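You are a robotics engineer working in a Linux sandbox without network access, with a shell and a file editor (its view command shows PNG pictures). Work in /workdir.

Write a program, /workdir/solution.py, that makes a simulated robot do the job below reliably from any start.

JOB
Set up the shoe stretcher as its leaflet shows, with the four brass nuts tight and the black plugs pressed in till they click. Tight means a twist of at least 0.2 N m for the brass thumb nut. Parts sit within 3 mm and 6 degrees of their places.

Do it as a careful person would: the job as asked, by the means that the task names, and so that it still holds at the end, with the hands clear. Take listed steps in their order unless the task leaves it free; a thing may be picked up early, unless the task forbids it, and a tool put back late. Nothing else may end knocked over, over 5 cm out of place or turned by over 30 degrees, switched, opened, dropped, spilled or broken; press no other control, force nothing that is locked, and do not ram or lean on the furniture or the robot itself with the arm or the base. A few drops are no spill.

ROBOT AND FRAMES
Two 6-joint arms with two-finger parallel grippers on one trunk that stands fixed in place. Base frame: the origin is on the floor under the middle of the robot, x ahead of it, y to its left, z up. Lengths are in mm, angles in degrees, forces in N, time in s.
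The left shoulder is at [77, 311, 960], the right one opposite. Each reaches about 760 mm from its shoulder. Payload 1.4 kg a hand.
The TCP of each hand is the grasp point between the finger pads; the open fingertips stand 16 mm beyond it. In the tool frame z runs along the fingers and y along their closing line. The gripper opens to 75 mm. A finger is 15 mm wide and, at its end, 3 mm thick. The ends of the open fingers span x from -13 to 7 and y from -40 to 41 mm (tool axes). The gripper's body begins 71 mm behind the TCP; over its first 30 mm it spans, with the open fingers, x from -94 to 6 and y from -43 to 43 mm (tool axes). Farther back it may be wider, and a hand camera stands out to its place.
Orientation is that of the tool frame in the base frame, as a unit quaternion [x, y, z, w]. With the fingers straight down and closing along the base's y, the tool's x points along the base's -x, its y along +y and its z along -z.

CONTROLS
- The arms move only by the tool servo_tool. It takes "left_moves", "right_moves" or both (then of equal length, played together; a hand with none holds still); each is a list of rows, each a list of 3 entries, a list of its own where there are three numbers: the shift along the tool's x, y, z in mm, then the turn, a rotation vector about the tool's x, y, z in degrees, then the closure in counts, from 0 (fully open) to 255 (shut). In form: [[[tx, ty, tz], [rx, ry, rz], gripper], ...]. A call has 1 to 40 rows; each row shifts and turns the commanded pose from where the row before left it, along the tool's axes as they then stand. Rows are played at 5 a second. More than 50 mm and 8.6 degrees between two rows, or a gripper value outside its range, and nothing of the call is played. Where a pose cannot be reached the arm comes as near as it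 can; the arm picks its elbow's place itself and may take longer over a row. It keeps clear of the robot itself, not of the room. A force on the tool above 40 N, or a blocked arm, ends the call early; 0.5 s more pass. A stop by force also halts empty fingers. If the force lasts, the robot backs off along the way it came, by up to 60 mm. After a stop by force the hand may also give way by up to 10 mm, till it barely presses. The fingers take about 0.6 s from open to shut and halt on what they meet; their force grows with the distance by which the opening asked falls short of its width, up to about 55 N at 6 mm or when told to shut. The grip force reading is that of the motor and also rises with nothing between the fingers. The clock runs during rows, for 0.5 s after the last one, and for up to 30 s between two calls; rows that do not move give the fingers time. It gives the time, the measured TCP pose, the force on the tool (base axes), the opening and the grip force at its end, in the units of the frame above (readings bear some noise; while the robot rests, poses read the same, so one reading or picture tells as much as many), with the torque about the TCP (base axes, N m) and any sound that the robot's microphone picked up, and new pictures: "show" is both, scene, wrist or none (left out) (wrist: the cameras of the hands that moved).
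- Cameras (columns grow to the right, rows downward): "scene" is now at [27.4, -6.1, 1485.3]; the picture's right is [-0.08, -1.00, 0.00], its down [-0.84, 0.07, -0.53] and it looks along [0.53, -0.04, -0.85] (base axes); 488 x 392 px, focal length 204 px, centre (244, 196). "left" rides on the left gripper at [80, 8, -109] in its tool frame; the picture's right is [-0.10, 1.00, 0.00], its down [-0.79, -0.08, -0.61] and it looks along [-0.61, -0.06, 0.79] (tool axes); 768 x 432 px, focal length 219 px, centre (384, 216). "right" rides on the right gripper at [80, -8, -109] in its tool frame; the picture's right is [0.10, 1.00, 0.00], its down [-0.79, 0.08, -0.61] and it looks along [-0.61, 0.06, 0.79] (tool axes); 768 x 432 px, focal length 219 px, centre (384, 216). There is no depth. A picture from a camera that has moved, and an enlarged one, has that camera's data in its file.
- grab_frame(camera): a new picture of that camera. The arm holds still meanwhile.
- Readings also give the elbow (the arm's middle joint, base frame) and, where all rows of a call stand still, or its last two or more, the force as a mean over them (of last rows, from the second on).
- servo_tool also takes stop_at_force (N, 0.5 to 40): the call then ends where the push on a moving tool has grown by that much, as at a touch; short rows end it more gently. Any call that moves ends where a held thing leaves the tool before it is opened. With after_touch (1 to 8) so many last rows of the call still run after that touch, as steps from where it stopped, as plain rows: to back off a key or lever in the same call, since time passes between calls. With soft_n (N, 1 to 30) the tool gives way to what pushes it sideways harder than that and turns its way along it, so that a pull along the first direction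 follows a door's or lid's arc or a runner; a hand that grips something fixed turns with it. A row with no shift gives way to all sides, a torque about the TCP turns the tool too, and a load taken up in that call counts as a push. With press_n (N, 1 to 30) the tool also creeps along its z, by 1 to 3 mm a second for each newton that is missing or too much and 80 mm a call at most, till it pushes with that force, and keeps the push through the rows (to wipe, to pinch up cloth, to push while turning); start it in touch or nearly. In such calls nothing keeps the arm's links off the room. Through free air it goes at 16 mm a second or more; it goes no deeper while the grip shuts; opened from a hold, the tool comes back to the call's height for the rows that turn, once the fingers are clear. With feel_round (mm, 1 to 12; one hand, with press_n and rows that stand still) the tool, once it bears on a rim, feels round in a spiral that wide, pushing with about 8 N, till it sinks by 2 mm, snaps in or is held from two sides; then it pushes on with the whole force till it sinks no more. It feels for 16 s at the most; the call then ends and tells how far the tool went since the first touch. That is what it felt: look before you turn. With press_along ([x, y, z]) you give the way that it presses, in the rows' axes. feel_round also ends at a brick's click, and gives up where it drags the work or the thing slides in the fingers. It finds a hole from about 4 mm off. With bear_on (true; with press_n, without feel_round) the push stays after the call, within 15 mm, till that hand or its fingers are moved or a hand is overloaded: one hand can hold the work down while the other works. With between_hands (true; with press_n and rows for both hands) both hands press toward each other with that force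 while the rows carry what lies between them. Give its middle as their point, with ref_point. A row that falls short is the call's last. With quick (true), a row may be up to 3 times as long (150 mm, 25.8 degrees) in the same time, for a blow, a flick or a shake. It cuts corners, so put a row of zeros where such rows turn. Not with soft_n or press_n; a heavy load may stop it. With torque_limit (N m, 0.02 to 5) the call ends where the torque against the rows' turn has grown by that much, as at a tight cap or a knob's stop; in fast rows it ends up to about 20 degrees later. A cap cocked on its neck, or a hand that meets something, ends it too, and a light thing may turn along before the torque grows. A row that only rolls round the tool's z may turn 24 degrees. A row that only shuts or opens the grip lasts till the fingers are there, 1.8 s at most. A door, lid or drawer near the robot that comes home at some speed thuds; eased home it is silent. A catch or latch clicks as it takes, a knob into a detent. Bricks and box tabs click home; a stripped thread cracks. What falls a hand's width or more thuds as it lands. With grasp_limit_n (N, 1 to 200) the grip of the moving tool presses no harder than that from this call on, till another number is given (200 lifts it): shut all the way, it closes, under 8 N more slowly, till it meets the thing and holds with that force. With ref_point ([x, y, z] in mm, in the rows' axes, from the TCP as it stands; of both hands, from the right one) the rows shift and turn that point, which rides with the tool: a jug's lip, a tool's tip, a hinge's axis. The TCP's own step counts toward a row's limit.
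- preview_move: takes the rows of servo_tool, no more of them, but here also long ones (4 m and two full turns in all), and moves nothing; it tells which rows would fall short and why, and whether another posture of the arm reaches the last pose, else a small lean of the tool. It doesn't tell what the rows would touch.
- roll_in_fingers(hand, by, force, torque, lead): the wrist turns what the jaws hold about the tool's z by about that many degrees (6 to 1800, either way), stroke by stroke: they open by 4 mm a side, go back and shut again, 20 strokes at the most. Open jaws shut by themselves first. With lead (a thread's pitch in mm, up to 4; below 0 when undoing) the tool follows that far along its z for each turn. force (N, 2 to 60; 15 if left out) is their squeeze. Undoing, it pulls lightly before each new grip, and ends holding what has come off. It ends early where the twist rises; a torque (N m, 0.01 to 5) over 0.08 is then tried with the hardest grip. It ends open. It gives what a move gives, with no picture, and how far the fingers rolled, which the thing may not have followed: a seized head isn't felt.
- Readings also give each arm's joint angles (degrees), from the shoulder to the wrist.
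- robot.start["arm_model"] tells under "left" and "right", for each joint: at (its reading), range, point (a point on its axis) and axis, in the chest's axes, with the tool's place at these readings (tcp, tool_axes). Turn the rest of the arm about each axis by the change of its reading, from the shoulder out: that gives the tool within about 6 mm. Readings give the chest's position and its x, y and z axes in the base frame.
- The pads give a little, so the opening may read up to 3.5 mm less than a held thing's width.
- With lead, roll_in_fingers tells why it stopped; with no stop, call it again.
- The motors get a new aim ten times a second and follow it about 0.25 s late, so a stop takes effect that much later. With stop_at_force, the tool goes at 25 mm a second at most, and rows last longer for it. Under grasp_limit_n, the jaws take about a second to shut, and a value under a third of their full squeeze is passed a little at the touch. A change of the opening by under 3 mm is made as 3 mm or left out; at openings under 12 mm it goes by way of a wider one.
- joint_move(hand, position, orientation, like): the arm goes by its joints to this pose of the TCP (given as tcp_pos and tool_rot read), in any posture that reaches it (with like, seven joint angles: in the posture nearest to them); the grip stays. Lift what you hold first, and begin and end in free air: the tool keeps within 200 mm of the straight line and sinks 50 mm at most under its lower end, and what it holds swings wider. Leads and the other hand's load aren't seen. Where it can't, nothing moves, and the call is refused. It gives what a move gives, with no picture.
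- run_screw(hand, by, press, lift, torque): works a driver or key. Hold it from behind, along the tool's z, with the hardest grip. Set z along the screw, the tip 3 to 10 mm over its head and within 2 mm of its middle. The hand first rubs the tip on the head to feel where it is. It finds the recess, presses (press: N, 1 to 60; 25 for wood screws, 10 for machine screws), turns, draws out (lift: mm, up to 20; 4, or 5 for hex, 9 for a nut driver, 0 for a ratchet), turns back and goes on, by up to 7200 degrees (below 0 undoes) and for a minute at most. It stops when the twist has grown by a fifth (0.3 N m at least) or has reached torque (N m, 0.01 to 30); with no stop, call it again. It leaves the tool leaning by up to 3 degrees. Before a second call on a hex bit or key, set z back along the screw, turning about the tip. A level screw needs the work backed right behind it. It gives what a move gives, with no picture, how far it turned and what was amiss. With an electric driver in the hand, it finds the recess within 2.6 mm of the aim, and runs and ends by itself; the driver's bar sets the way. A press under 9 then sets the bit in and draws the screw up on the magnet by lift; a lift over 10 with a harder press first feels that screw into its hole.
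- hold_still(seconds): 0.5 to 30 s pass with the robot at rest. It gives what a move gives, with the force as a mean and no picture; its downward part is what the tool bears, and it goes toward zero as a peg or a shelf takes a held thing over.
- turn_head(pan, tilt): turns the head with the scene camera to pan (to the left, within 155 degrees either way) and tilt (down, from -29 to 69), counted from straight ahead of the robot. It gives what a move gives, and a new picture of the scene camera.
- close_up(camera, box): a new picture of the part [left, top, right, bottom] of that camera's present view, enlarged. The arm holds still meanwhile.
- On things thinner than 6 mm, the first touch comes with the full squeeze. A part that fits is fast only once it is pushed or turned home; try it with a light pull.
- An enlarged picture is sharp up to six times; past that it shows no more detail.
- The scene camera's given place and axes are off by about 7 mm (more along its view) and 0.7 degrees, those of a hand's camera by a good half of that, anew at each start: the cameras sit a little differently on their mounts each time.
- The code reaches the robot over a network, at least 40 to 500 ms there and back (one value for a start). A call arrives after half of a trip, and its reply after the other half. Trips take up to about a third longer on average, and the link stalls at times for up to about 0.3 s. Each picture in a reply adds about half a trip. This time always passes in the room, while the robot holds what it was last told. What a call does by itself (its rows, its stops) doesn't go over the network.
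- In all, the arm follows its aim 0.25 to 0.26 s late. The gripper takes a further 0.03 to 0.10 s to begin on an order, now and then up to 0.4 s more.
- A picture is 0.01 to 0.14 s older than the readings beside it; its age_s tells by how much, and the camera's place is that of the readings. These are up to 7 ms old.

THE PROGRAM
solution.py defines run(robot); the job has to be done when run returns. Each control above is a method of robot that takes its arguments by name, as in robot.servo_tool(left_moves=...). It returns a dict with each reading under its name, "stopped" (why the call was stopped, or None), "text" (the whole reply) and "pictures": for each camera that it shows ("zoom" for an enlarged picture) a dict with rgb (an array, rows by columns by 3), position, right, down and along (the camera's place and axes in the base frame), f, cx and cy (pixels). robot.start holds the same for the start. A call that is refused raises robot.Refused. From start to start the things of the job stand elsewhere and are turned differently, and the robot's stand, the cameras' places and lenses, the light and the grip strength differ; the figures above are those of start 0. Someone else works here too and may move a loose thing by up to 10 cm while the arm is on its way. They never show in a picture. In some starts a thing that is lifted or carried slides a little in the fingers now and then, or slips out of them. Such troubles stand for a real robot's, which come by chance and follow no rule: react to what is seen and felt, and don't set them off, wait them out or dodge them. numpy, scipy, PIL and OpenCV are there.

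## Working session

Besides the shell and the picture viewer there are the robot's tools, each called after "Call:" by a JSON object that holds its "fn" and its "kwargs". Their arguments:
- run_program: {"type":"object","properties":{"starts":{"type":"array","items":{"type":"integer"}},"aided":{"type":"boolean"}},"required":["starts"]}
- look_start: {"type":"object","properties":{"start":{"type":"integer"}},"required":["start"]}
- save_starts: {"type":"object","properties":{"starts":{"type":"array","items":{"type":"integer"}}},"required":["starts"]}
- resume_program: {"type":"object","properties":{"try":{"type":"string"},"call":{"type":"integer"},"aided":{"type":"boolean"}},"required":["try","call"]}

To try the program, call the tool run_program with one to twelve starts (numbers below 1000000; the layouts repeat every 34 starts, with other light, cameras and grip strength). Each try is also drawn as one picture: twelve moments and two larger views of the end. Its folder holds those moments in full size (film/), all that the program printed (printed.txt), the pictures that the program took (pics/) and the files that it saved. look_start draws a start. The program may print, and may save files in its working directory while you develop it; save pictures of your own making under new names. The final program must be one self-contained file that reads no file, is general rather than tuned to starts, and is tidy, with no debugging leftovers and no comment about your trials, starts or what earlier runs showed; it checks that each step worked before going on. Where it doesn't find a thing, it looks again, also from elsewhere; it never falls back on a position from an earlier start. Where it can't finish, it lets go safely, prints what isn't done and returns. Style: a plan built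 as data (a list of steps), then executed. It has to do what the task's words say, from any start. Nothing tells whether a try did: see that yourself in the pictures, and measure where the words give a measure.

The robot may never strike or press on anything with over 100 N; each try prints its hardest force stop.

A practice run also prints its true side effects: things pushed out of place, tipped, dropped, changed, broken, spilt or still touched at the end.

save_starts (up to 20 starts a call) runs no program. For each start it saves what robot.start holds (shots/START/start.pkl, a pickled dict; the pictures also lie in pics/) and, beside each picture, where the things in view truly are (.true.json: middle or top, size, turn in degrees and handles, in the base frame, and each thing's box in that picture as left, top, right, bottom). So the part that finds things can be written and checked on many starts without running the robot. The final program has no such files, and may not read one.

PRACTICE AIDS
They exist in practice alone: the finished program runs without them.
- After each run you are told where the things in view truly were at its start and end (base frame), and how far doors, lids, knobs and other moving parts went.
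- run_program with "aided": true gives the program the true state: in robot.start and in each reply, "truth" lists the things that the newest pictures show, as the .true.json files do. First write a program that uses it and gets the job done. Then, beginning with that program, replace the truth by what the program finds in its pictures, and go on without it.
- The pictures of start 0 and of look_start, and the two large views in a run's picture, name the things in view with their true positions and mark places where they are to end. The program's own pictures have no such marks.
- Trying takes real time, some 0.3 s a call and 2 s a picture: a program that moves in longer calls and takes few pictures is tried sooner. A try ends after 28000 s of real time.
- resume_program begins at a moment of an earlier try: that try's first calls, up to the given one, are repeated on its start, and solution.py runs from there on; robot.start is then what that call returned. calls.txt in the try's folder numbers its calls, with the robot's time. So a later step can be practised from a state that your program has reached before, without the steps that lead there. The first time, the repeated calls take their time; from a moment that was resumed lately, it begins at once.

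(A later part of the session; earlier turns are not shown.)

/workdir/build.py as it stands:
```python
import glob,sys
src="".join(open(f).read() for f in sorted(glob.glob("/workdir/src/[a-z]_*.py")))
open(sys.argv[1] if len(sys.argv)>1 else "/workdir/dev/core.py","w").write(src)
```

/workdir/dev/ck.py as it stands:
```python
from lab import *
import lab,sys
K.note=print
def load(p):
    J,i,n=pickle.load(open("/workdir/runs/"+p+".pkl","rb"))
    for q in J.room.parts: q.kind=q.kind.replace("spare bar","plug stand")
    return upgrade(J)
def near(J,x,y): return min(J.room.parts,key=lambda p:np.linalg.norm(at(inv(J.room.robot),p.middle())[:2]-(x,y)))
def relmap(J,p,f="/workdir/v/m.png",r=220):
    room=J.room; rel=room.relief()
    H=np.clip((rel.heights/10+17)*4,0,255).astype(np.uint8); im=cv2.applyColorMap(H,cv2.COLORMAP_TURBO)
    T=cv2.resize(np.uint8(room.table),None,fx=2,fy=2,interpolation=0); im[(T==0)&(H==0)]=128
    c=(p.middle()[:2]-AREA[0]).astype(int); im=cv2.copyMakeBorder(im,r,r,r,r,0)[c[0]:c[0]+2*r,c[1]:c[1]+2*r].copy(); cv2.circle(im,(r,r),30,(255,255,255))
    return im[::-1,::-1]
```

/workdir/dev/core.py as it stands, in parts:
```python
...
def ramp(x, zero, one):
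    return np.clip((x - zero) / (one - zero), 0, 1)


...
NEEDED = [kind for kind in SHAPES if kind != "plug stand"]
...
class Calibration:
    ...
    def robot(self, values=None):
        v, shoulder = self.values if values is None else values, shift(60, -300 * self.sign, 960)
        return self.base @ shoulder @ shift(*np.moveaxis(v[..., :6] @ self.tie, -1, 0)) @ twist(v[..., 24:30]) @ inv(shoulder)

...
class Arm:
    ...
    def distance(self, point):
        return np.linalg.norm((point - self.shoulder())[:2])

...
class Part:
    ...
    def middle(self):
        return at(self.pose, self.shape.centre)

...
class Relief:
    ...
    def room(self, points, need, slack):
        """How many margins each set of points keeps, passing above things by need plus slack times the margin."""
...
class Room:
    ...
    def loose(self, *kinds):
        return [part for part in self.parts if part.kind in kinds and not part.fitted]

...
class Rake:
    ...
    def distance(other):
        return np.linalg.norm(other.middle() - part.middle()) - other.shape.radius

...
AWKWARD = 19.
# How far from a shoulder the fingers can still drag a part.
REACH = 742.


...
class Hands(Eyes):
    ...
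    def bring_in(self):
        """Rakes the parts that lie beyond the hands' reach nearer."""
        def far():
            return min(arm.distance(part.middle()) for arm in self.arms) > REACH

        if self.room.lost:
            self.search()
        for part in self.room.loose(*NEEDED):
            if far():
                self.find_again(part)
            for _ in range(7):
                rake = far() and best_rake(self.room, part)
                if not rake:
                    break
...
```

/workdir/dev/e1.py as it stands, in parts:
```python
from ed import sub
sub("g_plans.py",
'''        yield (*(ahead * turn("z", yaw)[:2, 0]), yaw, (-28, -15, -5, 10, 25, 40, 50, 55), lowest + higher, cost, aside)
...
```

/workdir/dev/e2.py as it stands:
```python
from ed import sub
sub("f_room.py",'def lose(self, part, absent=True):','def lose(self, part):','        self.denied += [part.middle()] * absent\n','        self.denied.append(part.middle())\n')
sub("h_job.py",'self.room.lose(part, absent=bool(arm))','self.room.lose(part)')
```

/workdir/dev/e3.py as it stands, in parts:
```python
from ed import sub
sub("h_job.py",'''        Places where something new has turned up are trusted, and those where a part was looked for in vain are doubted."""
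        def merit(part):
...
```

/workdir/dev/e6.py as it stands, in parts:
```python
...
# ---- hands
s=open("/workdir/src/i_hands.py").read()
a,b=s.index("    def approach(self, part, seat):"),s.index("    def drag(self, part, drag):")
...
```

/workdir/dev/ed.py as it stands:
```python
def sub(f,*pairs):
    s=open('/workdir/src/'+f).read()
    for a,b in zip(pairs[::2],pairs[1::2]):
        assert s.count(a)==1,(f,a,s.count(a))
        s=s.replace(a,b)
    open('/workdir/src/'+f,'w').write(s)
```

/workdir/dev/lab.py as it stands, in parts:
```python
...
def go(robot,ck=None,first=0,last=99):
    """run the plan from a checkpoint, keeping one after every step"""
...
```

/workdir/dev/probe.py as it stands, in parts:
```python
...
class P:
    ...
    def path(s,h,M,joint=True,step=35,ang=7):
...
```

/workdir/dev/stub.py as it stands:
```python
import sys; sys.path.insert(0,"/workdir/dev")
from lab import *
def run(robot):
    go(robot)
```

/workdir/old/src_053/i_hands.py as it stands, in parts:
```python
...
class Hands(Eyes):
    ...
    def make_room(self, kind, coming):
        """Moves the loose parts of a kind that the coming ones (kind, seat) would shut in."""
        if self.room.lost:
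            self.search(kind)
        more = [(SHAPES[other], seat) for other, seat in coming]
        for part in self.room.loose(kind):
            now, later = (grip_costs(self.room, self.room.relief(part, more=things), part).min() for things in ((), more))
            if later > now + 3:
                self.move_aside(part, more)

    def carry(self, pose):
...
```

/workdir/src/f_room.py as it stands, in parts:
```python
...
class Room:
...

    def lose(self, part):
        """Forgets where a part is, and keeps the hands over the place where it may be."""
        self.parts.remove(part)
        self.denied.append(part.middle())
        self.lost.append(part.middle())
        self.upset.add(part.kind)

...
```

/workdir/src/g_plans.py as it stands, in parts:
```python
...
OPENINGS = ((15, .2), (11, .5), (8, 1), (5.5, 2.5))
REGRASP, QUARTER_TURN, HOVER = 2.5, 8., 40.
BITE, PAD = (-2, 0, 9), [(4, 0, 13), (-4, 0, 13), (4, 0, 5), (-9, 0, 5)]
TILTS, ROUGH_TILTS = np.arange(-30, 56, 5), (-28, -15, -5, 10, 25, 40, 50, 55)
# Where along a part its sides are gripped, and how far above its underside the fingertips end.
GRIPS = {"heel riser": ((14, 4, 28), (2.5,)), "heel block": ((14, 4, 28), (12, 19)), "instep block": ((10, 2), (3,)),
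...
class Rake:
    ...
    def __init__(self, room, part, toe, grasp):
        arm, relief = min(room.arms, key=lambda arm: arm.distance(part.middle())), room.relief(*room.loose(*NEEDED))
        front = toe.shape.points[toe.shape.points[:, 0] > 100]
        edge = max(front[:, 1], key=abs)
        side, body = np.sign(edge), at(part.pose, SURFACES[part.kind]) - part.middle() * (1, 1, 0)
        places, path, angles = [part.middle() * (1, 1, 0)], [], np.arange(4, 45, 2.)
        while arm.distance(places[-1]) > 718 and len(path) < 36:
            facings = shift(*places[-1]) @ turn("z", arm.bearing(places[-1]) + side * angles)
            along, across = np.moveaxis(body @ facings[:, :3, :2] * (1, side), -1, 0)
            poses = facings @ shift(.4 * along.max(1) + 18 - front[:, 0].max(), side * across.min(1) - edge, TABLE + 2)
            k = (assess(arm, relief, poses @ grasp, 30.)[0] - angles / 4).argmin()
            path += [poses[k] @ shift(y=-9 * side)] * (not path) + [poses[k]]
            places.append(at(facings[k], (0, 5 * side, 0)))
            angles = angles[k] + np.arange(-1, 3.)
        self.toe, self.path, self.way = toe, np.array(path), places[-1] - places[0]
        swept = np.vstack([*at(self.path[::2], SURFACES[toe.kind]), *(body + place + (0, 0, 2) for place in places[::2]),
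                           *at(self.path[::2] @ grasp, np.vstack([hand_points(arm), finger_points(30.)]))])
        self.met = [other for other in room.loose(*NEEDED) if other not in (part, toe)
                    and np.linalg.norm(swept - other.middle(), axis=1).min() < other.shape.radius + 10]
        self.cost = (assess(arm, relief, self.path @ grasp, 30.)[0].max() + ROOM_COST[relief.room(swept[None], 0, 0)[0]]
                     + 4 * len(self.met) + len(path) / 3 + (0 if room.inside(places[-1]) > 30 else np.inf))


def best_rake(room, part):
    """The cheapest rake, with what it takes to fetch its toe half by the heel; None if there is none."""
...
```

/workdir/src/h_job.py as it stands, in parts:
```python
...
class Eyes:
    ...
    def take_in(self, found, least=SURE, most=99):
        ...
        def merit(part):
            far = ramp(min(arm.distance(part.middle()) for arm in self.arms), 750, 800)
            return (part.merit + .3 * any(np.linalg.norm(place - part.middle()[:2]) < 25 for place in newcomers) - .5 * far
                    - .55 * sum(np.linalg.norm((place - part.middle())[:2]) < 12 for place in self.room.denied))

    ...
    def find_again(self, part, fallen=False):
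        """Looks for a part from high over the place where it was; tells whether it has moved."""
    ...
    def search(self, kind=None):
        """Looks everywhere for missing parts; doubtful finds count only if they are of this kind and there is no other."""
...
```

View /workdir/runs/068_start35/film.png

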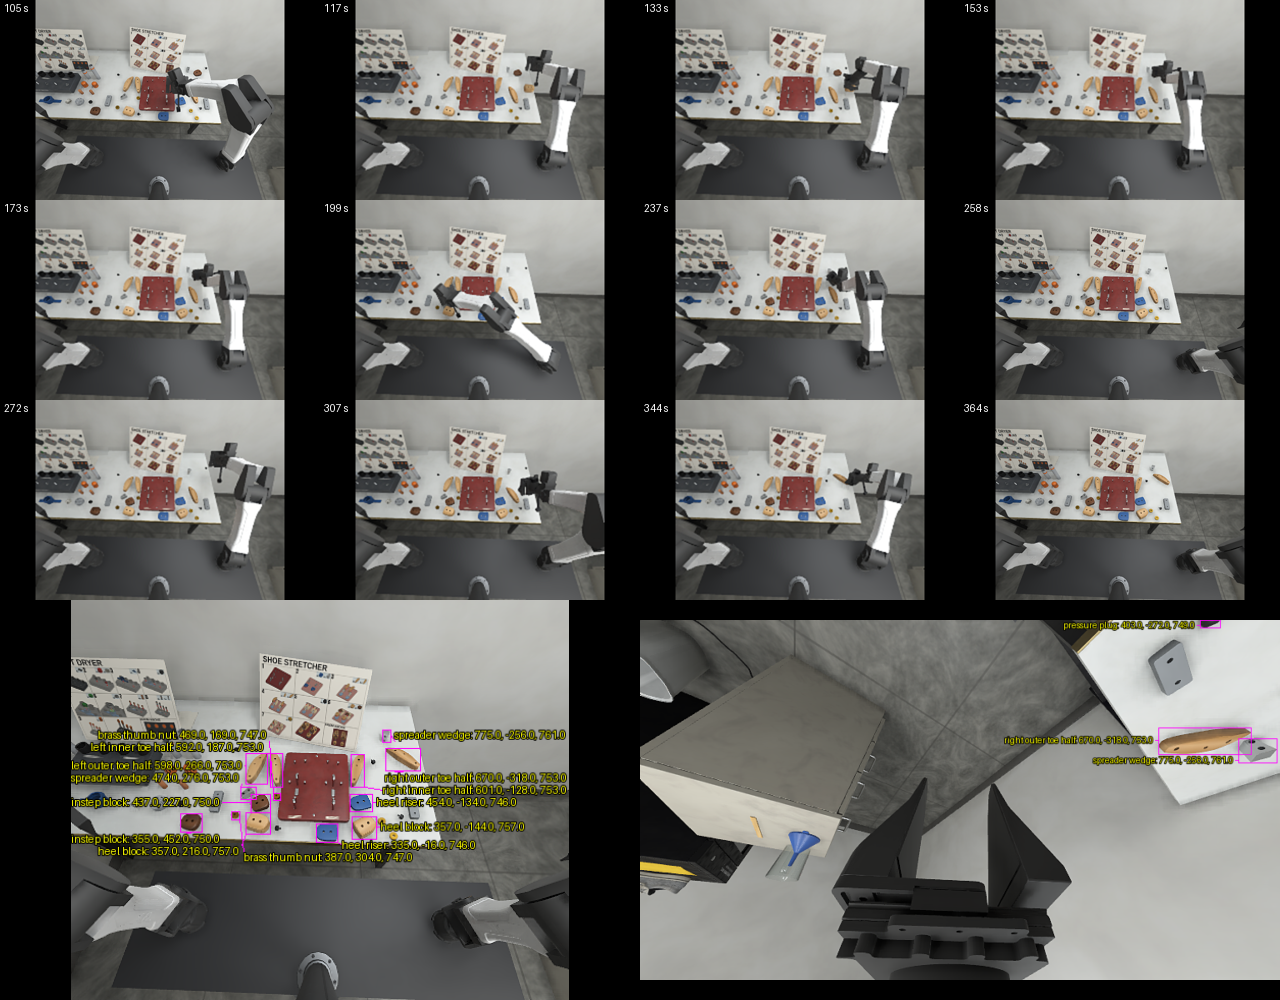

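```bash
cd /workdir; cat dev/drags.py; python3 dev/drags.py | cut -c1-220
```

```text
import glob,pickle,re,sys,numpy as np,collections
sys.path.insert(0,"/workdir/dev")
from core import *
np.set_printoptions(precision=1,suppress=True,linewidth=200)
for d in sorted(glob.glob("/workdir/runs/0[5-9]*_start*")):
    try: N=[l for l in open(d+"/notes.txt").read().split("\n") if " rival " not in l]; L={r["n"]:r for r in pickle.load(open(d+"/log.pkl","rb"))}
    except Exception: continue
    last=None
    for i,l in enumerate(N):
        m=re.match(r"(\d+) route (.*) (left|right) ([\d.]+|inf) (.*) (True|False|None)$",l)
        if m: last=m
        g=re.match(r"(\d+) drag from (\[.*?\])",l)
        if g and last and int(g[1]) in L:
            r=L[int(g[1])]; h=last[3]; T=links(SIDES[h],r["q"][h])[6]
            nxt=[x for x in N[i+1:i+9] if " loose " in x or " round " in x]
            res=[x for x in nxt if " round " in x or float(re.search(r" (\d\.\d\d) ",x)[1])>.7][:1]
            print(d.split("/")[-1],g[1],last[2],"tilt",round(180-float(lean(T))),"roll",round(np.degrees(np.arctan2(T[2,1],-T[2,0]))),"z",round(T[2,3]),g[2],re.search(r"\[.*?\]",N[i+1])[0],"->",re.search(r"\[[^\[]*?\]",res[0])[0] if res else None)
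050_start13 533 plug tilt 57 roll -90 z 769 [ 2.8 -0.5  6. ] [-140.3   34.3  -10.9] -> [-1.8 -5.7 -1.8]
050_start14 74 heel riser tilt 14 roll -179 z 766 [-1.7  1.3  1.7] [39.1 20.9  0.2] -> [-0.3 -1.9  0.3]
050_start15 79 heel riser tilt 19 roll -7 z 776 [0.4 0.6 1.7] [ 3.6 29.7 -0.1] -> [ 1.7 -0.9  0.3]
050_start3 83 heel riser tilt 17 roll 178 z 774 [ 0.1 -0.   3.7] [49.  -0.1 -0.4] -> [1.  0.5 0.8]
050_start3 119 wedge tilt 22 roll 180 z 782 [-1.   1.   3.1] [ 45.4 -73.4  -9.8] -> [-0.3 -1.6 -0. ]
050_start3 155 wedge tilt 21 roll 179 z 781 [-1.1  1.   2.5] [ 34.6 -13.6  -5.7] -> [-0.1 -1.6  0.1]
050_start3 180 wedge tilt 21 roll 179 z 781 [-1.2  1.1  2.5] [ 32.5 -21.2  -8.3] -> [ 0.  -1.4 -0.1]
050_start3 205 wedge tilt 21 roll 179 z 781 [-1.7  0.5  2.6] [ 32.2 -20.9  -7.7] -> None
050_start3 228 wedge tilt 23 roll 180 z 782 [-1.1  0.9  2.9] [ 44.9 -73.7 -10.2] -> None
050_start7 95 heel riser tilt 14 roll 5 z 772 [-0.1 -0.9  2.2] [-6.1 26.  -0.3] -> [ 2.6 -1.3  0.3]
051_start13 471 plug tilt 64 roll -90 z 773 [ 0.4 -0.3 -0.6] [-52.8  -1.7 -15.4] -> [ 1.  -4.4 -3.2]
051_start13 499 plug tilt 68 roll -90 z 772 [-1.2 -0.6 -2.2] [-78.9  -8.2 -15.1] -> [-0.6 -2.9 -0.3]
051_start13 526 plug tilt 67 roll -90 z 772 [ 0.4 -0.  -1.8] [-108.    -7.1  -15.2] -> [ -0.8  -3.7 192. ]
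051_start13 555 plug tilt 60 roll -90 z 773 [ 1.1 -0.7  0.8] [-51.7 -20.7 -14.9] -> [ -0.4  -4.8 134.3]
051_start14 76 heel riser tilt 15 roll -178 z 766 [-2.6 -1.9  1.8] [22.5 11.5  0.1] -> [-1.9 -3.6 -3.5]
051_start15 81 heel riser tilt 19 roll -7 z 776 [-0.   0.7  1.8] [ 1.9 28.2 -0.1] -> [ 1.8 -1.7 -0.3]
051_start7 101 heel riser tilt 14 roll 5 z 771 [-0.  -0.5  1.6] [-6.3 27.5 -1.6] -> [ 2.7 -5.   0.4]
053_start15 79 heel riser tilt 19 roll -6 z 776 [-0.2  0.3  1.3] [ 3.9 29.7 -0.1] -> [ 2.  -0.8  0.2]
053_start7 80 heel riser tilt 15 roll 5 z 772 [-1.1 -0.2  1.8] [-3.6 26.3 -1.6] -> [-0.1 -5.   0.4]
053_start7 653 heel block tilt 17 roll 174 z 793 [-0.3 -0.1  2.2] [58.7 -0.7 -5. ] -> [-56.5,   0.3,   0. ]
053_start7 669 heel block tilt 17 roll 174 z 793 [-0.4 -0.1  2.1] [58.  -3.2 -4.6] -> [-53.9,   2.6,   0. ]
053_start7 685 heel block tilt 17 roll 172 z 792 [-0.9 -0.4  2.1] [53.6  0.1 -3.4] -> [-47.4,  -0.7,   0. ]
053_start7 720 heel block tilt 17 roll 175 z 793 [ 0.3 -0.9  2.1] [85.2 15.4 -4.8] -> None
053_start7 754 heel block tilt 18 roll 175 z 793 [-1.9  0.4  2.1] [75.5 37.1 -7.2] -> [-64.4, -29.5,   0. ]
053_start7 772 heel block tilt 18 roll 173 z 793 [-1.4  0.7  2.1] [58.4 -0.2 -4.5] -> [-55. ,  -0.4,   0. ]
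053_start7 790 heel block tilt 18 roll 173 z 793 [-1.5 -0.1  2.2] [58.8  1.6 -4. ] -> [-55.1,  -1.5,   0. ]
053_start7 808 heel block tilt 18 roll 171 z 792 [-1.9  0.2  2.2] [57.1 -9.8 -2.5] -> [-51.8,   8.8,   0. ]
053_start7 826 heel block tilt 18 roll 171 z 792 [-1.5  1.1  2.1] [54.9 -9.7 -1.6] -> None
053_start7 875 heel block tilt 18 roll 172 z 792 [-1.9 -0.1  2.1] [49.1 26.8 -5.4] -> [-46.5, -26. ,   0. ]
053_start7 893 heel block tilt 17 roll 173 z 793 [-1.2 -0.3  2.2] [23.3  0.8 -0.4] -> [-13.1  -0.   -3.2]
053_start8 668 instep block tilt 65 roll -91 z 760 [-0.7 -0.9 -0.7] [-69.4   4.7  -0.1] -> [1.8 2.8 0.8]
055_start13 475 plug tilt 64 roll -90 z 772 [ 0.2  0.3 -1.6] [-45.5  -0.5   0.9] -> [ 6.9 -2.6  3.2]
055_start17 397 plug tilt 21 roll -100 z 770 [-0.5  0.2 -1.2] [-24.7  -0.6   0.7] -> [   6.7    4.5 -122.3]
055_start17 411 plug tilt 16 roll 73 z 758 [ 0.5  0.6 -1. ] [-18.3 -19.3  -4.1] -> [ 0.5 -1.   1.3]
055_start17 716 heel block tilt 49 roll -92 z 792 [-1.  -1.1 -2.7] [-99.6   3.7   1. ] -> [ 4.   3.2 -3.5]
055_start7 96 heel riser tilt 40 roll -96 z 763 [-1.6  1.5 -1.8] [40.6 19.6 -0.9] -> [-0.8 -1.1 -0.1]
055_start7 761 heel block tilt 23 roll 94 z 775 [-1.7 -0.5 -1.5] [ 42.7 -66.8  -3.4] -> [-18.9   0.4 -25.5]
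056_start23 533 instep block tilt 66 roll -87 z 764 [-0.4 -0.7 -1.8] [-70.4 -68.8   0.2] -> [1.  3.1 1.5]
056_start24 741 instep block tilt 57 roll -91 z 781 [ 0.2 -0.9 -2.8] [-102.2    1.2   -2.7] -> [ 1.5 -2.1  0.8]
056_start25 85 heel riser tilt 27 roll -94 z 760 [ 0.8 -0.5 -0.5] [-69.5  15.1  -2.6] -> [-0.9 -1.3 -1.2]
057_start28 84 heel riser tilt 34 roll 91 z 762 [ 0.3 -0.1 -0.3] [ 24.2 -10.8  -0.6] -> [0.2 0.8 0.1]
057_start29 151 heel riser tilt 33 roll 96 z 759 [-0.3 -0.5 -0.9] [-41.6 -13.3  -0.5] -> [1.8 0.3 0.9]
060_start1 125 wedge tilt 59 roll -63 z 752 [-1.2  0.6 -2. ] [-69.8 -15.1  -0.1] -> [ 3.7  2.7 -2.8]
060_start25 79 heel riser tilt 26 roll 91 z 756 [ 0.6 -1.2 -0.9] [38.8  7.8 -2.2] -> [ 2.9 -0.9 -0.2]
060_start25 153 wedge tilt 66 roll 34 z 783 [ 1.  -1.   1.8] [-68.   10.6  -2.6] -> [2.5 0.9 0.2]
060_start31 111 heel riser tilt 27 roll 9 z 764 [ 0.8  0.7 -0.5] [ -2.9 -73.8  -1.7] -> [0.5 1.7 1.7]
060_start31 120 heel riser tilt 27 roll 10 z 763 [-0.7 -0.3 -1.5] [  0.7 -71.   -0.6] -> [ 0.3 -0.5  2.5]
060_start33 82 heel riser tilt 28 roll 36 z 768 [-2.2  0.   1.7] [ -1.3 -68.3  -0.4] -> [-1.2  4.2  0.8]
060_start47 713 plug tilt 59 roll -90 z 772 [-0.6  0.4 -2.2] [-50.5 -11.3 -14.3] -> [29. ,  5.7,  0. ]
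060_start47 736 plug tilt 56 roll -89 z 776 [ 1.1 -0.2  0.8] [-78.1  -2.7 -16.5] -> [71. ,  3.2, -1.8]
060_start59 85 heel riser tilt 27 roll -94 z 759 [ 1.2  0.7 -1.4] [-70.4  16.3  -2.2] -> [-1.3 -4.  -1.3]
060_start59 142 wedge tilt 66 roll 34 z 781 [ 1.1  0.1 -0.4] [-68.   14.1  -1.2] -> [ 0.4  1.7 -0.7]
061_start47 579 plug tilt 59 roll -90 z 772 [-0.2 -0.  -1.8] [-52.4 -13.3 -14.2] -> [26.3,  9.4,  0. ]
061_start47 606 plug tilt 56 roll -89 z 774 [-0.5 -0.3 -0.5] [-54.6  -2.7 -15.4] -> [60.9, 17.8, -1.8]
061_start47 632 plug tilt 52 roll 91 z 778 [-0.6  0.8 -1.3] [-51.9  12.2 -10.9] -> [33.7, -6.3, -2. ]
061_start47 671 plug tilt 17 roll 86 z 760 [ 1.6  0.8 -1. ] [  1.8 -15.8   0.7] -> [  0.2  -2.  190.5]
062_start35 133 wedge tilt 59 roll -63 z 753 [-0.2  0.2 -2. ] [-68.7 -15.6  -0.6] -> [ 5.6  2.4 -2.1]
062_start40 449 plug tilt 46 roll -88 z 765 [ 0.1 -0.1 -0.9] [ 0.4 75.7 -9.1] -> [-76.7, -32.8,   0. ]
062_start40 489 plug tilt 46 roll -88 z 764 [-1.1 -0.3 -1.9] [ 23.3  72.7 -11.1] -> [-18.2, -54.6,  -2. ]
062_start41 120 heel riser tilt 36 roll -96 z 762 [ 0.5 -0.4 -1. ] [43.1 20.9 -0.8] -> [-0.3 -0.7  0.7]
062_start41 674 heel block tilt 31 roll -71 z 792 [-1.7  0.3 -0. ] [44.1 10.  -0.8] -> [-5.6 -1.9  1.4]
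062_start42 638 instep block tilt 51 roll 64 z 766 [ 0.1 -0.8  2. ] [-68.6  30.9  -3. ] -> [ 6.8  2.  16.3]
064_start35 65 instep block tilt 47 roll 62 z 750 [-0.4 -0.1 -1.8] [-77.7  14.3 -15.8] -> [ 72.5, -11.5,   0. ]
064_start35 105 instep block tilt 53 roll -62 z 748 [ 0.   0.7 -2.7] [-58.4 -32.    0.5] -> [3.7 0.6 1.5]
064_start35 140 wedge tilt 59 roll -63 z 753 [-0.4 -0.3 -2.1] [-68.6 -14.3  -0.5] -> [ 7.   3.  -4.7]
065_start35 63 instep block tilt 47 roll 63 z 750 [-0.5  0.3 -1.9] [-78.4  14.6 -15.9] -> [ 71.8, -11.3,   0. ]
065_start35 107 instep block tilt 49 roll 60 z 754 [-0.1 -0.3  0.2] [-58.5  49.9 -17.9] -> [ 38. , -23.8,   0. ]
065_start35 140 wedge tilt 59 roll -63 z 753 [-2.2 -0.4 -2.3] [-80.7 -15.9 -23.6] -> [79.3, 21.2,  0. ]
065_start35 158 wedge tilt 59 roll -64 z 758 [ 1.7 -0.6  2.3] [-71.8  -2.6  -4.5] -> [ 8.5  0.4 -1.7]
065_start35 215 right outer toe tilt 8 roll -96 z 754 [ 0.7 -0.8 -1.1] [-29.   -7.2  -5.3] -> [ 1.6 -0.8  0.6]
065_start35 265 right outer toe tilt 13 roll -88 z 754 [2.3 0.2 0.8] [-27.4  -4.9  -2.8] -> [ 3.3 -1.2 -0.3]
065_start35 277 right outer toe tilt 21 roll -86 z 770 [ 0.7 -0.3 -2.1] [29.3  0.5 -4.9] -> [1.2 2.2 0.5]
065_start35 289 right outer toe tilt 12 roll -88 z 752 [ 0.6 -0.9 -1.6] [-26.2  -4.5  -0.7] -> [ 0.8 -2.1 -0.2]
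065_start35 301 right outer toe tilt 20 roll -87 z 773 [ 2.2 -0.   1.1] [26.1 -0.1 -3.3] -> [-0.2  3.   1. ]
065_start35 313 right outer toe tilt 12 roll -87 z 751 [ 0.4 -0.1 -1.4] [-28.   -4.6  -1.9] -> [ 0.9 -1.8 -0.3]
065_start35 327 right outer toe tilt 20 roll -84 z 771 [ 1.6 -0.4 -0.5] [29.9 -0.1 -4.5] -> [ 1.2 -2.9 -2.7]
065_start35 339 right outer toe tilt 13 roll 86 z 755 [ 4.3 -0.   3.3] [-30.9  -0.   -4.3] -> [ 4.5 -2.5  0.1]
065_start35 350 right outer toe tilt 20 roll 94 z 772 [-0.5 -0.7 -2.7] [28.9  3.1 -4.9] -> [ 2.4 -1.   0.3]
065_start35 362 right outer toe tilt 14 roll 83 z 755 [4.  0.2 3.2] [-29.1  -0.5  -3.6] -> [ 5.1 -0.   0.1]
065_start35 374 right outer toe tilt 8 roll 83 z 751 [ 0.7 -0.8 -1.7] [-28.8   0.2  -4.3] -> [-1.9 -2.1  2.5]
065_start35 385 right outer toe tilt 29 roll -101 z 772 [-4.5 -1.1 -4.2] [ 0.6 21.1 -1. ] -> [ 0.6 -1.4 -0.2]
065_start35 396 right outer toe tilt 17 roll -110 z 769 [-3.1 -0.4 -4.1] [-1.5 23.6 -3.9] -> [ 1.3  1.8 -0.3]
068_start35 78 instep block tilt 56 roll -88 z 742 [-0.8  1.3 -2.2] [-45.8  -0.   -0.2] -> [ 3.2 -0.8  0.3]
068_start35 102 wedge tilt 59 roll -33 z 756 [-0.3 -0.4 -1.3] [-81.4 -14.6 -23.8] -> [68.6, 13.5,  0. ]
```

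```bash
cd /workdir/dev; cat > t38.py <<'EOF'
from ck import *
import glob
seen={}
for f in sorted(glob.glob("/workdir/runs/0[56]*_start*/ck/s3.pkl"),reverse=True):
    name=f.split("/")[3]; lay=int(name.split("start")[1])%34
    if lay in seen or int(name[:3])<52: continue
    try: J=load(name+"/ck/s3")
    except Exception as e: print(name,e); continue
    d=sorted([(round(min(a.distance(p.middle()) for a in J.arms)),p.kind) for p in J.room.loose(*NEEDED)],reverse=True)[:3]
    seen[lay]=(name,d)
for k in sorted(seen): print(k,*seen[k])
pickle.dump({k:v[0] for k,v in seen.items()},open("s3.pkl","wb"))
EOF
python3 t38.py
```

```text
0 062_start34 [(656, 'wedge'), (630, 'right outer toe'), (594, 'left inner toe')]
1 062_start35 [(765, 'plug'), (735, 'wedge'), (701, 'instep block')]
2 062_start36 [(590, 'plug'), (531, 'instep block'), (515, 'left inner toe')]
3 062_start37 [(579, 'plug'), (540, 'plug'), (517, 'nut')]
4 062_start38 [(685, 'instep block'), (627, 'wedge'), (602, 'plug')]
5 062_start39 [(645, 'wedge'), (629, 'instep block'), (597, 'instep block')]
6 062_start40 [(643, 'wedge'), (535, 'instep block'), (522, 'instep block')]
7 062_start41 [(560, 'plug'), (551, 'wedge'), (463, 'instep block')]
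8 062_start42 [(710, 'instep block'), (638, 'plug'), (582, 'left inner toe')]
9 062_start43 [(660, 'instep block'), (578, 'wedge'), (560, 'instep block')]
10 062_start44 [(685, 'instep block'), (676, 'plug'), (639, 'wedge')]
11 062_start45 [(676, 'plug'), (591, 'plug'), (562, 'instep block')]
12 053_start12 [(703, 'instep block'), (693, 'wedge'), (674, 'plug')]
13 060_start47 [(716, 'plug'), (671, 'instep block'), (580, 'instep block')]
14 055_start14 [(529, 'instep block'), (522, 'instep block'), (467, 'plug')]
15 053_start15 [(677, 'instep block'), (656, 'instep block'), (542, 'left inner toe')]
17 055_start17 [(611, 'heel block'), (517, 'instep block'), (494, 'instep block')]
18 055_start18 [(613, 'instep block'), (609, 'wedge'), (505, 'plug')]
19 055_start19 [(613, 'instep block'), (595, 'instep block'), (480, 'left inner toe')]
20 056_start20 [(510, 'wedge'), (472, 'right inner toe'), (460, 'plug')]
21 056_start21 [(581, 'plug'), (560, 'instep block'), (459, 'left inner toe')]
22 056_start22 [(664, 'plug'), (651, 'wedge'), (616, 'plug')]
23 056_start23 [(723, 'instep block'), (660, 'instep block'), (613, 'plug')]
24 056_start24 [(678, 'instep block'), (607, 'nut'), (579, 'left inner toe')]
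25 060_start59 [(733, 'wedge'), (656, 'plug'), (628, 'instep block')]
26 056_start26 [(623, 'plug'), (571, 'instep block'), (500, 'instep block')]
27 060_start27 [(695, 'plug'), (663, 'instep block'), (621, 'instep block')]
28 057_start28 [(657, 'wedge'), (579, 'instep block'), (561, 'instep block')]
29 057_start29 [(695, 'instep block'), (673, 'nut'), (586, 'instep block')]
30 057_start30 [(614, 'wedge'), (528, 'instep block'), (512, 'right inner toe')]
31 060_start31 [(629, 'instep block'), (608, 'instep block'), (531, 'right inner toe')]
32 057_start32 [(612, 'instep block'), (591, 'wedge'), (549, 'instep block')]
33 060_start33 [(581, 'heel block'), (543, 'instep block'), (533, 'nut')]
```

```bash
cd /workdir; cat > /tmp/e.py <<'EOF'
import sys; sys.path.insert(0,"/workdir/dev")
from ed import sub
sub("i_hands.py","""# How far from a shoulder the fingers can still drag a part.
REACH = 742.
""","",
"""        def far():
            return min(arm.distance(part.middle()) for arm in self.arms) > REACH

        if self.room.lost:
            self.search()
        for part in self.room.loose(*NEEDED):
            if far():
                self.find_again(part)
            for _ in range(7):
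                rake = far() and best_rake(self.room, part)
""","""        if self.room.lost:
            self.search()
        for part in sorted(self.room.loose(*NEEDED), key=self.room.remoteness):
            if self.room.remoteness(part) > REACH:
                self.find_again(part)
            for _ in range(7):
                rake = self.room.remoteness(part) > REACH and best_rake(self.room, part)
""")
sub("f_room.py","""    def lose(self, part):""","""    def remoteness(self, part):
        return min(arm.distance(part.middle()) for arm in self.arms)

    def lose(self, part):""")
sub("h_job.py","ramp(min(arm.distance(part.middle()) for arm in self.arms), 750, 800)","ramp(self.room.remoteness(part), 750, 800)")
sub("g_plans.py","""REGRASP, QUARTER_TURN, HOVER = 2.5, 8., 40.
""","""REGRASP, QUARTER_TURN, HOVER = 2.5, 8., 40.
# How far from a shoulder the fingers can still get behind a part.
REACH = 728.
""")
EOF
python3 /tmp/e.py; python3 build.py; cd dev; cat > t37.py <<'EOF'
from ck import *
for ck in ("062_start35","060_start59","060_start47"):
  J=load(ck+"/ck/s3"); room=J.room
  for part in sorted(room.loose(*NEEDED),key=room.remoteness):
    if room.remoteness(part)>710:
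        t=time.time(); r=best_rake(room,part)
        print(ck,part.kind,time.time()-t, r and (r.cost, r.toe.kind, [m.kind for m in r.met], r.way, len(r.path), room.remoteness(part), min(a.distance(part.middle()+r.way) for a in J.arms)))
EOF
python3 t37.py
```

```text
062_start35 wedge 2.825850486755371 (np.float64(29.33836174493182), 'right outer toe', ['heel block', 'instep block'], array([-23. ,  38.6,   0. ]), 10, np.float64(734.6738184384458), np.float64(717.4700084072857))
062_start35 plug 1.7106618881225586 (np.float64(43.69858696633733), 'right outer toe', ['heel block', 'instep block', 'wedge'], array([-45.4, 120.9,   0. ]), 27, np.float64(764.5765824786619), np.float64(717.5915262530943))
060_start59 wedge 1.0450005531311035 (np.float64(33.550155714563), 'left outer toe', ['instep block'], array([-14.6, -37.2,   0. ]), 9, np.float64(733.2419988115337), np.float64(716.3742972699928))Traceback (most recent call last):
  File "/workdir/dev/t37.py", line 6, in <module>
    t=time.time(); r=best_rake(room,part)
                     ~~~~~~~~~^^^^^^^^^^^
  File "/workdir/dev/core.py", line 1593, in best_rake
    rake = Rake(room, part, toe, grasps[(at(grasps, [(0, 0, -100)])[:, 0] @ (-1, 0, .1)).argmax()])
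  File "/workdir/dev/core.py", line 1580, in __init__
    swept = np.vstack([*at(self.path[::2], SURFACES[toe.kind]), *(body + place + (0, 0, 2) for place in places[::2]),
                        ~~^^^^^^^^^^^^^^^^^^^^^^^^^^^^^^^^^^^^
  File "/workdir/dev/core.py", line 54, in at
    return np.asarray(points, float) @ np.swapaxes(pose[..., :3, :3], -1, -2) + (
                                                   ~~~~^^^^^^^^^^^^^
IndexError: too many indices for array: array is 1-dimensional, but 2 were indexed
```

```bash
cd /workdir; cat > /tmp/e.py <<'EOF'
import sys; sys.path.insert(0,"/workdir/dev")
from ed import sub
sub("g_plans.py","while arm.distance(places[-1]) > 718 and len(path) < 36:","while not path or arm.distance(places[-1]) > (715 if part.kind == \"plug\" else 695) and len(path) < 36:")
EOF
python3 /tmp/e.py; python3 build.py; cd dev; python3 t37.py
```

```text
062_start35 wedge 3.068418025970459 (np.float64(37.67169507826515), 'right outer toe', ['heel block', 'instep block', 'right inner toe'], array([-54.7,  77.3,   0. ]), 20, np.float64(734.6738184384458), np.float64(694.3767006814857))
062_start35 plug 1.769505262374878 (np.float64(44.365253633004), 'right outer toe', ['heel block', 'instep block', 'wedge'], array([-50.9, 129.2,   0. ]), 29, np.float64(764.5765824786619), np.float64(712.6940027496526))
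060_start59 wedge 0.5246841907501221 None
060_start47 plug 1.159592866897583 (np.float64(25.193646613482397), 'right outer toe', ['instep block'], array([-2.5,  4.3,  0. ]), 2, np.float64(715.652744026101), np.float64(713.3190477693614))
```

```bash
cd /workdir; cat > /tmp/e.py <<'EOF'
import sys; sys.path.insert(0,"/workdir/dev")
from ed import sub
sub("g_plans.py","(715 if part.kind == \"plug\" else 695) and len(path) < 36:","REACH - 12 and len(path) < 36:")
EOF
python3 /tmp/e.py; python3 build.py; cd dev; python3 t37.py; grep "CHECKPOINT s3$" ../runs/060_start59/notes.txt; cd ..; cat > solution.py <<'EOF'
import sys; sys.path.insert(0,"/workdir/dev")
from lab import *
def run(robot):
    def gap(c):
        L=pickle.load(open(f"/workdir/runs/{c}/log.pkl","rb")); n=[int(l.split()[0]) for l in open(f"/workdir/runs/{c}/notes.txt") if l.strip().endswith("CHECKPOINT s3")][0]
        return abs([x for x in L if x["n"]<=n and "left_tcp_pos" in x][-1]["clock"]-robot.start["clock"])
    go(robot,min(("062_start35","060_start59"),key=gap)+"/ck/s3",first=4,last=8)
EOF
```

```text
062_start35 wedge 2.817441701889038 (np.float64(29.671695078265152), 'right outer toe', ['heel block', 'instep block'], array([-25.9,  42.7,   0. ]), 11, np.float64(734.6738184384458), np.float64(715.3712698214185))
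062_start35 plug 1.6808488368988037 (np.float64(44.03192029967067), 'right outer toe', ['heel block', 'instep block', 'wedge'], array([-48.1, 125.1,   0. ]), 28, np.float64(764.5765824786619), np.float64(715.1808483152341))
060_start59 wedge 1.0423243045806885 (np.float64(33.88348904789633), 'left outer toe', ['instep block'], array([-16.7, -41.7,   0. ]), 10, np.float64(733.2419988115337), np.float64(714.1182412856391))
060_start47 plug 1.0700016021728516 (np.float64(25.193646613482397), 'right outer toe', ['instep block'], array([-2.5,  4.3,  0. ]), 2, np.float64(715.652744026101), np.float64(713.3190477693614))
51 CHECKPOINT s3
```

Call:
{"fn": "resume_program", "kwargs": {"try": "062_start35", "call": 51}}

```text
start 35: the program ran to its end; ended at 627 s after 230 calls; force stops 0; side effects: none; picture: runs/069_start35/film.png
truly, at the start (base frame, mm): left outer toe half middle [598.0, 266.0, 753.0], turned -98.0 degrees; left inner toe half middle [592.0, 187.0, 753.0], turned -83.0 degrees; spreader wedge middle [474.0, 276.0, 753.0], turned 43.0 degrees; instep block middle [355.0, 452.0, 750.0], turned -5.0 degrees; heel riser middle [335.0, -16.0, 746.0], turned 180.0 degrees; heel block middle [357.0, 216.0, 757.0], turned -16.0 degrees; right outer toe half middle [515.0, -236.0, 753.0], turned -83.0 degrees; right inner toe half middle [601.0, -128.0, 753.0], turned -100.0 degrees; spreader wedge middle [761.0, -218.0, 753.0], turned 83.0 degrees; instep block middle [733.0, -294.0, 750.0], turned 24.0 degrees; heel riser middle [454.0, -134.0, 746.0], turned -161.0 degrees; heel block middle [572.0, -362.0, 757.0], turned -3.0 degrees; pressure plug middle [342.0, 149.0, 749.0], turned 177.0 degrees; pressure plug middle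 [687.0, 360.0, 749.0], turned 82.0 degrees; brass thumb nut middle [387.0, 304.0, 747.0], turned -24.0 degrees; brass thumb nut middle [469.0, 169.0, 747.0], turned 61.0 degrees
truly, at the end (base frame, mm): left outer toe half middle [598.0, 266.0, 753.0], turned -98.0 degrees; left inner toe half middle [592.0, 187.0, 753.0], turned -83.0 degrees; spreader wedge middle [525.0, 96.0, 771.0], turned -90.0 degrees; instep block middle [355.0, 452.0, 750.0], turned -5.0 degrees; heel riser middle [427.0, -36.0, 764.0], turned -90.0 degrees; heel block middle [357.0, 216.0, 757.0], turned -16.0 degrees; right outer toe half middle [671.0, -324.0, 753.0], turned -50.0 degrees; right inner toe half middle [601.0, -128.0, 753.0], turned -100.0 degrees; spreader wedge middle [525.0, -36.0, 771.0], turned -90.0 degrees; instep block middle [362.0, -146.0, 750.0], turned 29.0 degrees; heel riser middle [425.0, 96.0, 764.0], turned -90.0 degrees; heel block middle [438.0, 230.0, 757.0], turned -42.0 degrees; pressure plug middle [342.0, 149.0, 749.0], turned 177.0 degrees; brass thumb nut middle [387.0, 304.0, 747.0], turned -24.0 degrees; brass thumb nut middle [469.0, 169.0, 747.0], turned 61.0 degrees; pressure plug middle [403.0, -272.0, 749.0], turned 151.0 degrees
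DONE
```

Call:
{"fn": "resume_program", "kwargs": {"try": "060_start59", "call": 51}}

```text
start 59: the program ran to its end; ended at 556 s after 211 calls; force stops 0; side effects: none; picture: runs/070_start59/film.png
truly, at the start (base frame, mm): left outer toe half middle [610.0, 373.0, 753.0], turned -82.0 degrees; left inner toe half middle [593.0, 273.0, 753.0], turned -83.0 degrees; spreader wedge middle [792.0, 360.0, 753.0], turned -92.0 degrees; instep block middle [551.0, 459.0, 750.0], turned -87.0 degrees; heel riser middle [440.0, 240.0, 746.0], turned -86.0 degrees; heel block middle [439.0, 360.0, 757.0], turned -74.0 degrees; right outer toe half middle [583.0, -163.0, 753.0], turned -85.0 degrees; right inner toe half middle [596.0, -78.0, 753.0], turned -102.0 degrees; spreader wedge middle [374.0, -189.0, 753.0], turned -140.0 degrees; instep block middle [692.0, -280.0, 750.0], turned -54.0 degrees; heel riser middle [455.0, -122.0, 746.0], turned -89.0 degrees; heel block middle [452.0, -197.0, 757.0], turned -89.0 degrees; pressure plug middle [354.0, 142.0, 749.0], turned -80.0 degrees; pressure plug middle [718.0, 323.0, 749.0], turned -54.0 degrees; brass thumb nut middle [346.0, 519.0, 747.0], turned 39.0 degrees; brass thumb nut middle [364.0, 352.0, 747.0], turned 86.0 degrees
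truly, at the end (base frame, mm): left outer toe half middle [529.0, 389.0, 753.0], turned 10.0 degrees; left inner toe half middle [593.0, 273.0, 753.0], turned -83.0 degrees; spreader wedge middle [526.0, 15.0, 771.0], turned -90.0 degrees; instep block middle [357.0, 287.0, 750.0], turned 170.0 degrees; heel riser middle [425.0, 14.0, 764.0], turned -91.0 degrees; heel block middle [439.0, 360.0, 757.0], turned -74.0 degrees; right outer toe half middle [583.0, -163.0, 753.0], turned -85.0 degrees; right inner toe half middle [596.0, -78.0, 753.0], turned -102.0 degrees; spreader wedge middle [525.0, 147.0, 771.0], turned -90.0 degrees; instep block middle [692.0, -280.0, 750.0], turned -54.0 degrees; heel riser middle [426.0, 147.0, 764.0], turned -90.0 degrees; heel block middle [452.0, -197.0, 757.0], turned -89.0 degrees; pressure plug middle [354.0, 142.0, 749.0], turned -80.0 degrees; pressure plug middle [718.0, 323.0, 749.0], turned -54.0 degrees; brass thumb nut middle [346.0, 519.0, 747.0], turned 39.0 degrees; brass thumb nut middle [364.0, 352.0, 747.0], turned 86.0 degrees
DONE
```

```bash
cd /workdir; for r in 069_start35 070_start59; do echo == $r; grep -v "sink\|rival\| held \| down \|peck\| plate \|CHECK" runs/$r/notes.txt | cut -c1-150; done
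```

```text
== 069_start35
53 loose wedge 0.97 1.00 5.36 0.00 [ 0.8 -1.1  0.2]
53 route instep block right 20.24 [-25.   0.   0.] None
56 loose instep block 0.94 1.00 6.18 0.00 [ 0.3 -3.9 -0.6]
56 route instep block right 20.32 [-25.   0.   0.] None
58 travel missed [  0.8 -17.6  -1.3   1.9   0.4  -0.4]
66 drag from [ 0.9  0.4 -0.2] [-11.7   0.7   4.8]
67 dragged None [-26.5  -0.   -2.3] [ 9.8 -0.  -1.3]
68 route instep block right 8.71 None False
71 loose instep block 0.93 1.00 5.48 0.00 [5.5 0.2 1.2]
71 route instep block right 9.39 None False
87 gripped 66.20 68.34
90 laid [ 1.2 -1.3  3.2  0.3 -0.6  0.3] [-3.2 -2.7  6.4]
92 route heel block right 11.48 None False
95 loose heel block 1.00 1.00 4.06 0.00 [ 1.3 -3.   0.7]
95 route heel block right 11.48 None False
100 gripped 58.80 71.07
102 travel missed [12.8  2.1  0.2  0.1  1.7 -0.5]
105 laid [ 5.3  1.7  1.7  0.1  0.4 -0.2] [-3.  -3.4  3.3]
107 route right outer toe right 18.25 None True
110 loose right outer toe 0.96 0.82 2.46 0.00 [ 2.  -1.6  0.3]
110 route right outer toe right 18.25 None True
114 gripped 32.40 40.25
116 fit cost 2.43
120 raked None [ 4.5 -8.5 -3. ] [-5.  -0.3  1.3]
123 laid [ 2.8 -2.1  3.   0.2  0.2 -0.1] [-6.1 -1.7  3.4]
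127 loose wedge 0.15 0.03 0.90 0.00 [  5.3   6.8 -11. ]
128 round [(1.98, 0, array([ 12.5, -22.8,   0. ])), (0.72, 0, array([-44.6,  91.2,   0. ]))]
129 loose wedge 0.98 1.00 6.39 0.00 [ 1.  -0.2  0. ]
131 loose plug 0.92 0.92 4.81 0.00 [ 1.  -2.4  1.6]
131 route right outer toe right 18.24 None True
134 loose right outer toe 0.91 0.79 2.19 0.00 [-0.8 -0.9  0.2]
134 route right outer toe right 18.24 None True
138 gripped 32.40 40.25
140 fit cost 2.81
141 travel missed [14.7 -2.1  1.8  0.2  2.   0.9]
148 raked None [  7.6 -10.1  -2.3] [-1.8 -0.5  1.1]
151 laid [ 2.8 -0.9  2.   0.3  0.2  0.6] [-9.3  2.4  3.1]
154 travel missed [19.9  2.7 12.8 -0.3  2.2 -0.6]
157 loose plug 0.02 0.02 0.13 0.00 [-0.8  0.2 -0.5]
158 round [(1.9, 0, array([ -1.2, -16. ,   0. ]))]
159 loose plug 1.00 1.00 5.74 0.00 [-0.2 -0.1 -3.2]
159 STEP 4 rake in what lies out of reach True clock 352 cpu 22
159 route heel riser left 2.07 None True
163 loose heel riser 0.81 1.00 4.71 0.00 [-1.4  1.4 -0. ]
163 route heel riser left 2.04 None True
168 gripped 56.20 58.00
170 fit cost 0.60
181 fitted heel riser 0.80 0.21 192.05 [-0.8  0.3  1.5  0.   0.   0.2]
181 STEP 5 fit the heel riser (left stretcher) True clock 401 cpu 1
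181 route heel riser left 9.21 None True
184 loose heel riser 0.95 1.00 5.67 0.00 [ 0.2  0.  -0. ]
184 route heel riser left 9.21 None True
188 gripped 56.40 58.00
190 fit cost 0.58
205 fitted heel riser 0.78 0.20 202.81 [0.4 0.2 1.4 0.  0.1 0. ]
205 STEP 6 fit the heel riser (right stretcher) True clock 445 cpu 1
205 route wedge left 1.16 None True
208 loose wedge 0.84 1.00 4.76 0.00 [ 0.5 -0.5  0.2]
208 route wedge left 1.16 None True
212 gripped 41.80 43.20
214 fit cost 0.61
227 fitted wedge 0.72 0.45 139.47 [ 0.7 -0.4  0.8 -0.3 -0.3  0.2]
227 STEP 7 fit the spreader wedge (left stretcher) True clock 492 cpu 2
227 route wedge right 19.53 [-60.6 -35.    0. ] None
227 in the way []
231 loose wedge 0.89 1.00 4.49 0.00 [-2.3 -3.  -0.4]
231 route wedge right 18.65 [-60.6 -35.    0. ] None
239 drag from [ 0.6 -0.8  0.6] [-5.7 -1.8  3.1]
240 dragged None [-63.3 -33.1  -2.9] [ 8.   2.4 -0.8]
241 route wedge right 10.93 None False
244 loose wedge 0.92 1.00 5.78 0.00 [ 4.2  1.3 -0.1]
244 route wedge right 10.98 None False
250 gripped 45.80 47.51
252 fit cost inf
254 laid [ 1.7  1.6  3.5 -0.2  0.1  0.1] [-1.1 -0.   3.2]
256 route wedge right 1.93 None True
259 loose wedge 0.82 1.00 5.22 0.00 [0.9 1.4 0.4]
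259 route wedge right 1.93 None True
263 gripped 25.40 27.20
265 fit cost 0.98
280 fitted wedge 0.63 0.33 111.53 [ 0.6  0.8 -0.4 -0.1 -0.4 -0.1]
280 STEP 8 fit the spreader wedge (right stretcher) True clock 620 cpu 10
== 070_start59
54 loose wedge 0.94 1.00 5.16 0.00 [-1.1  1.2  0.2]
54 route instep block left 0.75 None True
57 loose instep block 0.99 1.00 6.55 0.00 [-0.1 -0.1 -0. ]
57 route instep block left 0.75 None True
61 gripped 57.00 58.40
64 laid [ 2.8 -0.9  2.3  0.3  0.1 -0.7] [0.  1.4 6.5]
66 route left outer toe left 22.08 None True
66 in the way []
69 loose left outer toe 0.98 0.92 4.12 0.00 [-0.9  0.8 -0.2]
69 route left outer toe left 22.08 None True
69 in the way []
73 gripped 41.00 42.52
75 fit cost inf
77 laid [ 2.9  1.6  2.7 -0.   0.1  0. ] [-2.2 -1.   3.8]
79 route left outer toe left 18.91 None True
82 loose left outer toe 0.96 0.83 2.45 0.00 [ 0.5 -0.1 -0. ]
82 route left outer toe left 18.91 None True
87 gripped 32.00 40.25
89 fit cost 3.51
93 raked None [-0.3  8.2 -2.9] [-7.  -1.5  1.5]
96 laid [ 2.6 -1.6  1.1  0.5  0.2  0. ] [-8.  -3.4  4.3]
100 loose wedge 0.11 0.00 0.68 0.00 [ 0.2 -4.3 11.5]
101 round [(1.83, 0, array([ 3.5, 17.9,  0. ])), (0.88, 0, array([-107.7,  -64.5,    0. ])), (0.71, 0, array([-100.6,   -1. ,    0. ]))]
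102 loose wedge 0.99 1.00 5.20 0.00 [ 0.2 -0.  -0.1]
102 STEP 4 rake in what lies out of reach True clock 222 cpu 12
102 route heel riser left 3.71 None True
105 loose heel riser 0.99 1.00 5.72 0.00 [1.2 2.9 0.2]
105 route heel riser left 2.86 None True
110 gripped 57.00 58.00
112 fit cost 0.84
123 fitted heel riser 0.79 0.13 178.44 [1.3 0.4 1.8 0.  0.1 0.3]
123 STEP 5 fit the heel riser (left stretcher) True clock 262 cpu 2
123 route heel riser left 13.63 [43.5 11.6  0. ] None
126 loose heel riser 0.99 0.97 6.06 0.00 [0.3 0.1 0.2]
126 route heel riser left 13.18 [43.5 11.6  0. ] None
132 drag from [ 0.3 -0.5 -1.6] [-5.8 -0.8  3.3]
133 dragged None [39.2 10.4 -1.7] [-9.3 -2.   4.3]
134 route heel riser left 1.97 None True
137 loose heel riser 0.98 1.00 6.08 0.00 [ 1.3 -1.2  0.3]
137 route heel riser left 2.47 None True
144 gripped 57.00 58.00
146 fit cost inf
148 laid [ 3.5  1.2  2.8 -0.2  0.  -0.3] [1.2 1.1 5. ]
150 route heel riser left 0.67 None True
153 loose heel riser 0.91 1.00 5.64 0.00 [-0.5  0.9  0.2]
153 route heel riser left 0.67 None True
157 gripped 57.00 58.00
159 fit cost 0.46
177 fitted heel riser 0.79 0.28 213.68 [-0.6 -1.4  1.8 -0.  -0.5 -0.5]
177 STEP 6 fit the heel riser (right stretcher) True clock 370 cpu 6
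177 route wedge left 1.86 None True
180 loose wedge 0.94 1.00 5.95 0.00 [1.2 0.3 0. ]
180 route wedge left 1.86 None True
188 gripped 25.60 27.20
190 fit cost 0.67
205 fitted wedge 0.71 0.44 125.15 [0.8 0.5 2.  0.1 0.1 0.3]
205 STEP 7 fit the spreader wedge (left stretcher) True clock 418 cpu 2
205 route wedge left inf None True
205 in the way ['left outer toe']
205 route left outer toe left 2.23 None True
208 loose left outer toe 0.99 1.00 3.28 0.00 [ 0.4 -3.   0.2]
208 route left outer toe left 2.12 None True
214 gripped 41.00 42.52
217 laid [-0.1  4.7  4.8 -0.4  0.3  0.2] [-9.1  1.9  2.2]
219 route wedge left 17.30 None False
222 loose wedge 0.96 1.00 5.04 0.00 [-0.6 -3.5 -0. ]
222 route wedge left 16.98 None False
234 gripped 25.30 30.69
236 fit cost 2.41
238 laid [ 4.4  1.5 -0.2  0.1 -0.1  0.2] [-3.2  5.   3.6]
240 route wedge right 1.64 None True
244 loose wedge 0.94 1.00 6.43 0.00 [1.  1.4 3.4]
244 route wedge right 1.64 None True
248 gripped 41.90 43.20
250 fit cost 0.98
261 fitted wedge 0.69 0.19 128.62 [ 1.  -0.7  0.9 -0.4 -0.1 -0.4]
261 STEP 8 fit the spreader wedge (right stretcher) True clock 548 cpu 11
```

```bash
cd /workdir; cp dev/stub.py solution.py; df -h . | tail -1
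```

```text
/dev/vda        252G   31G   51G  38% /
```

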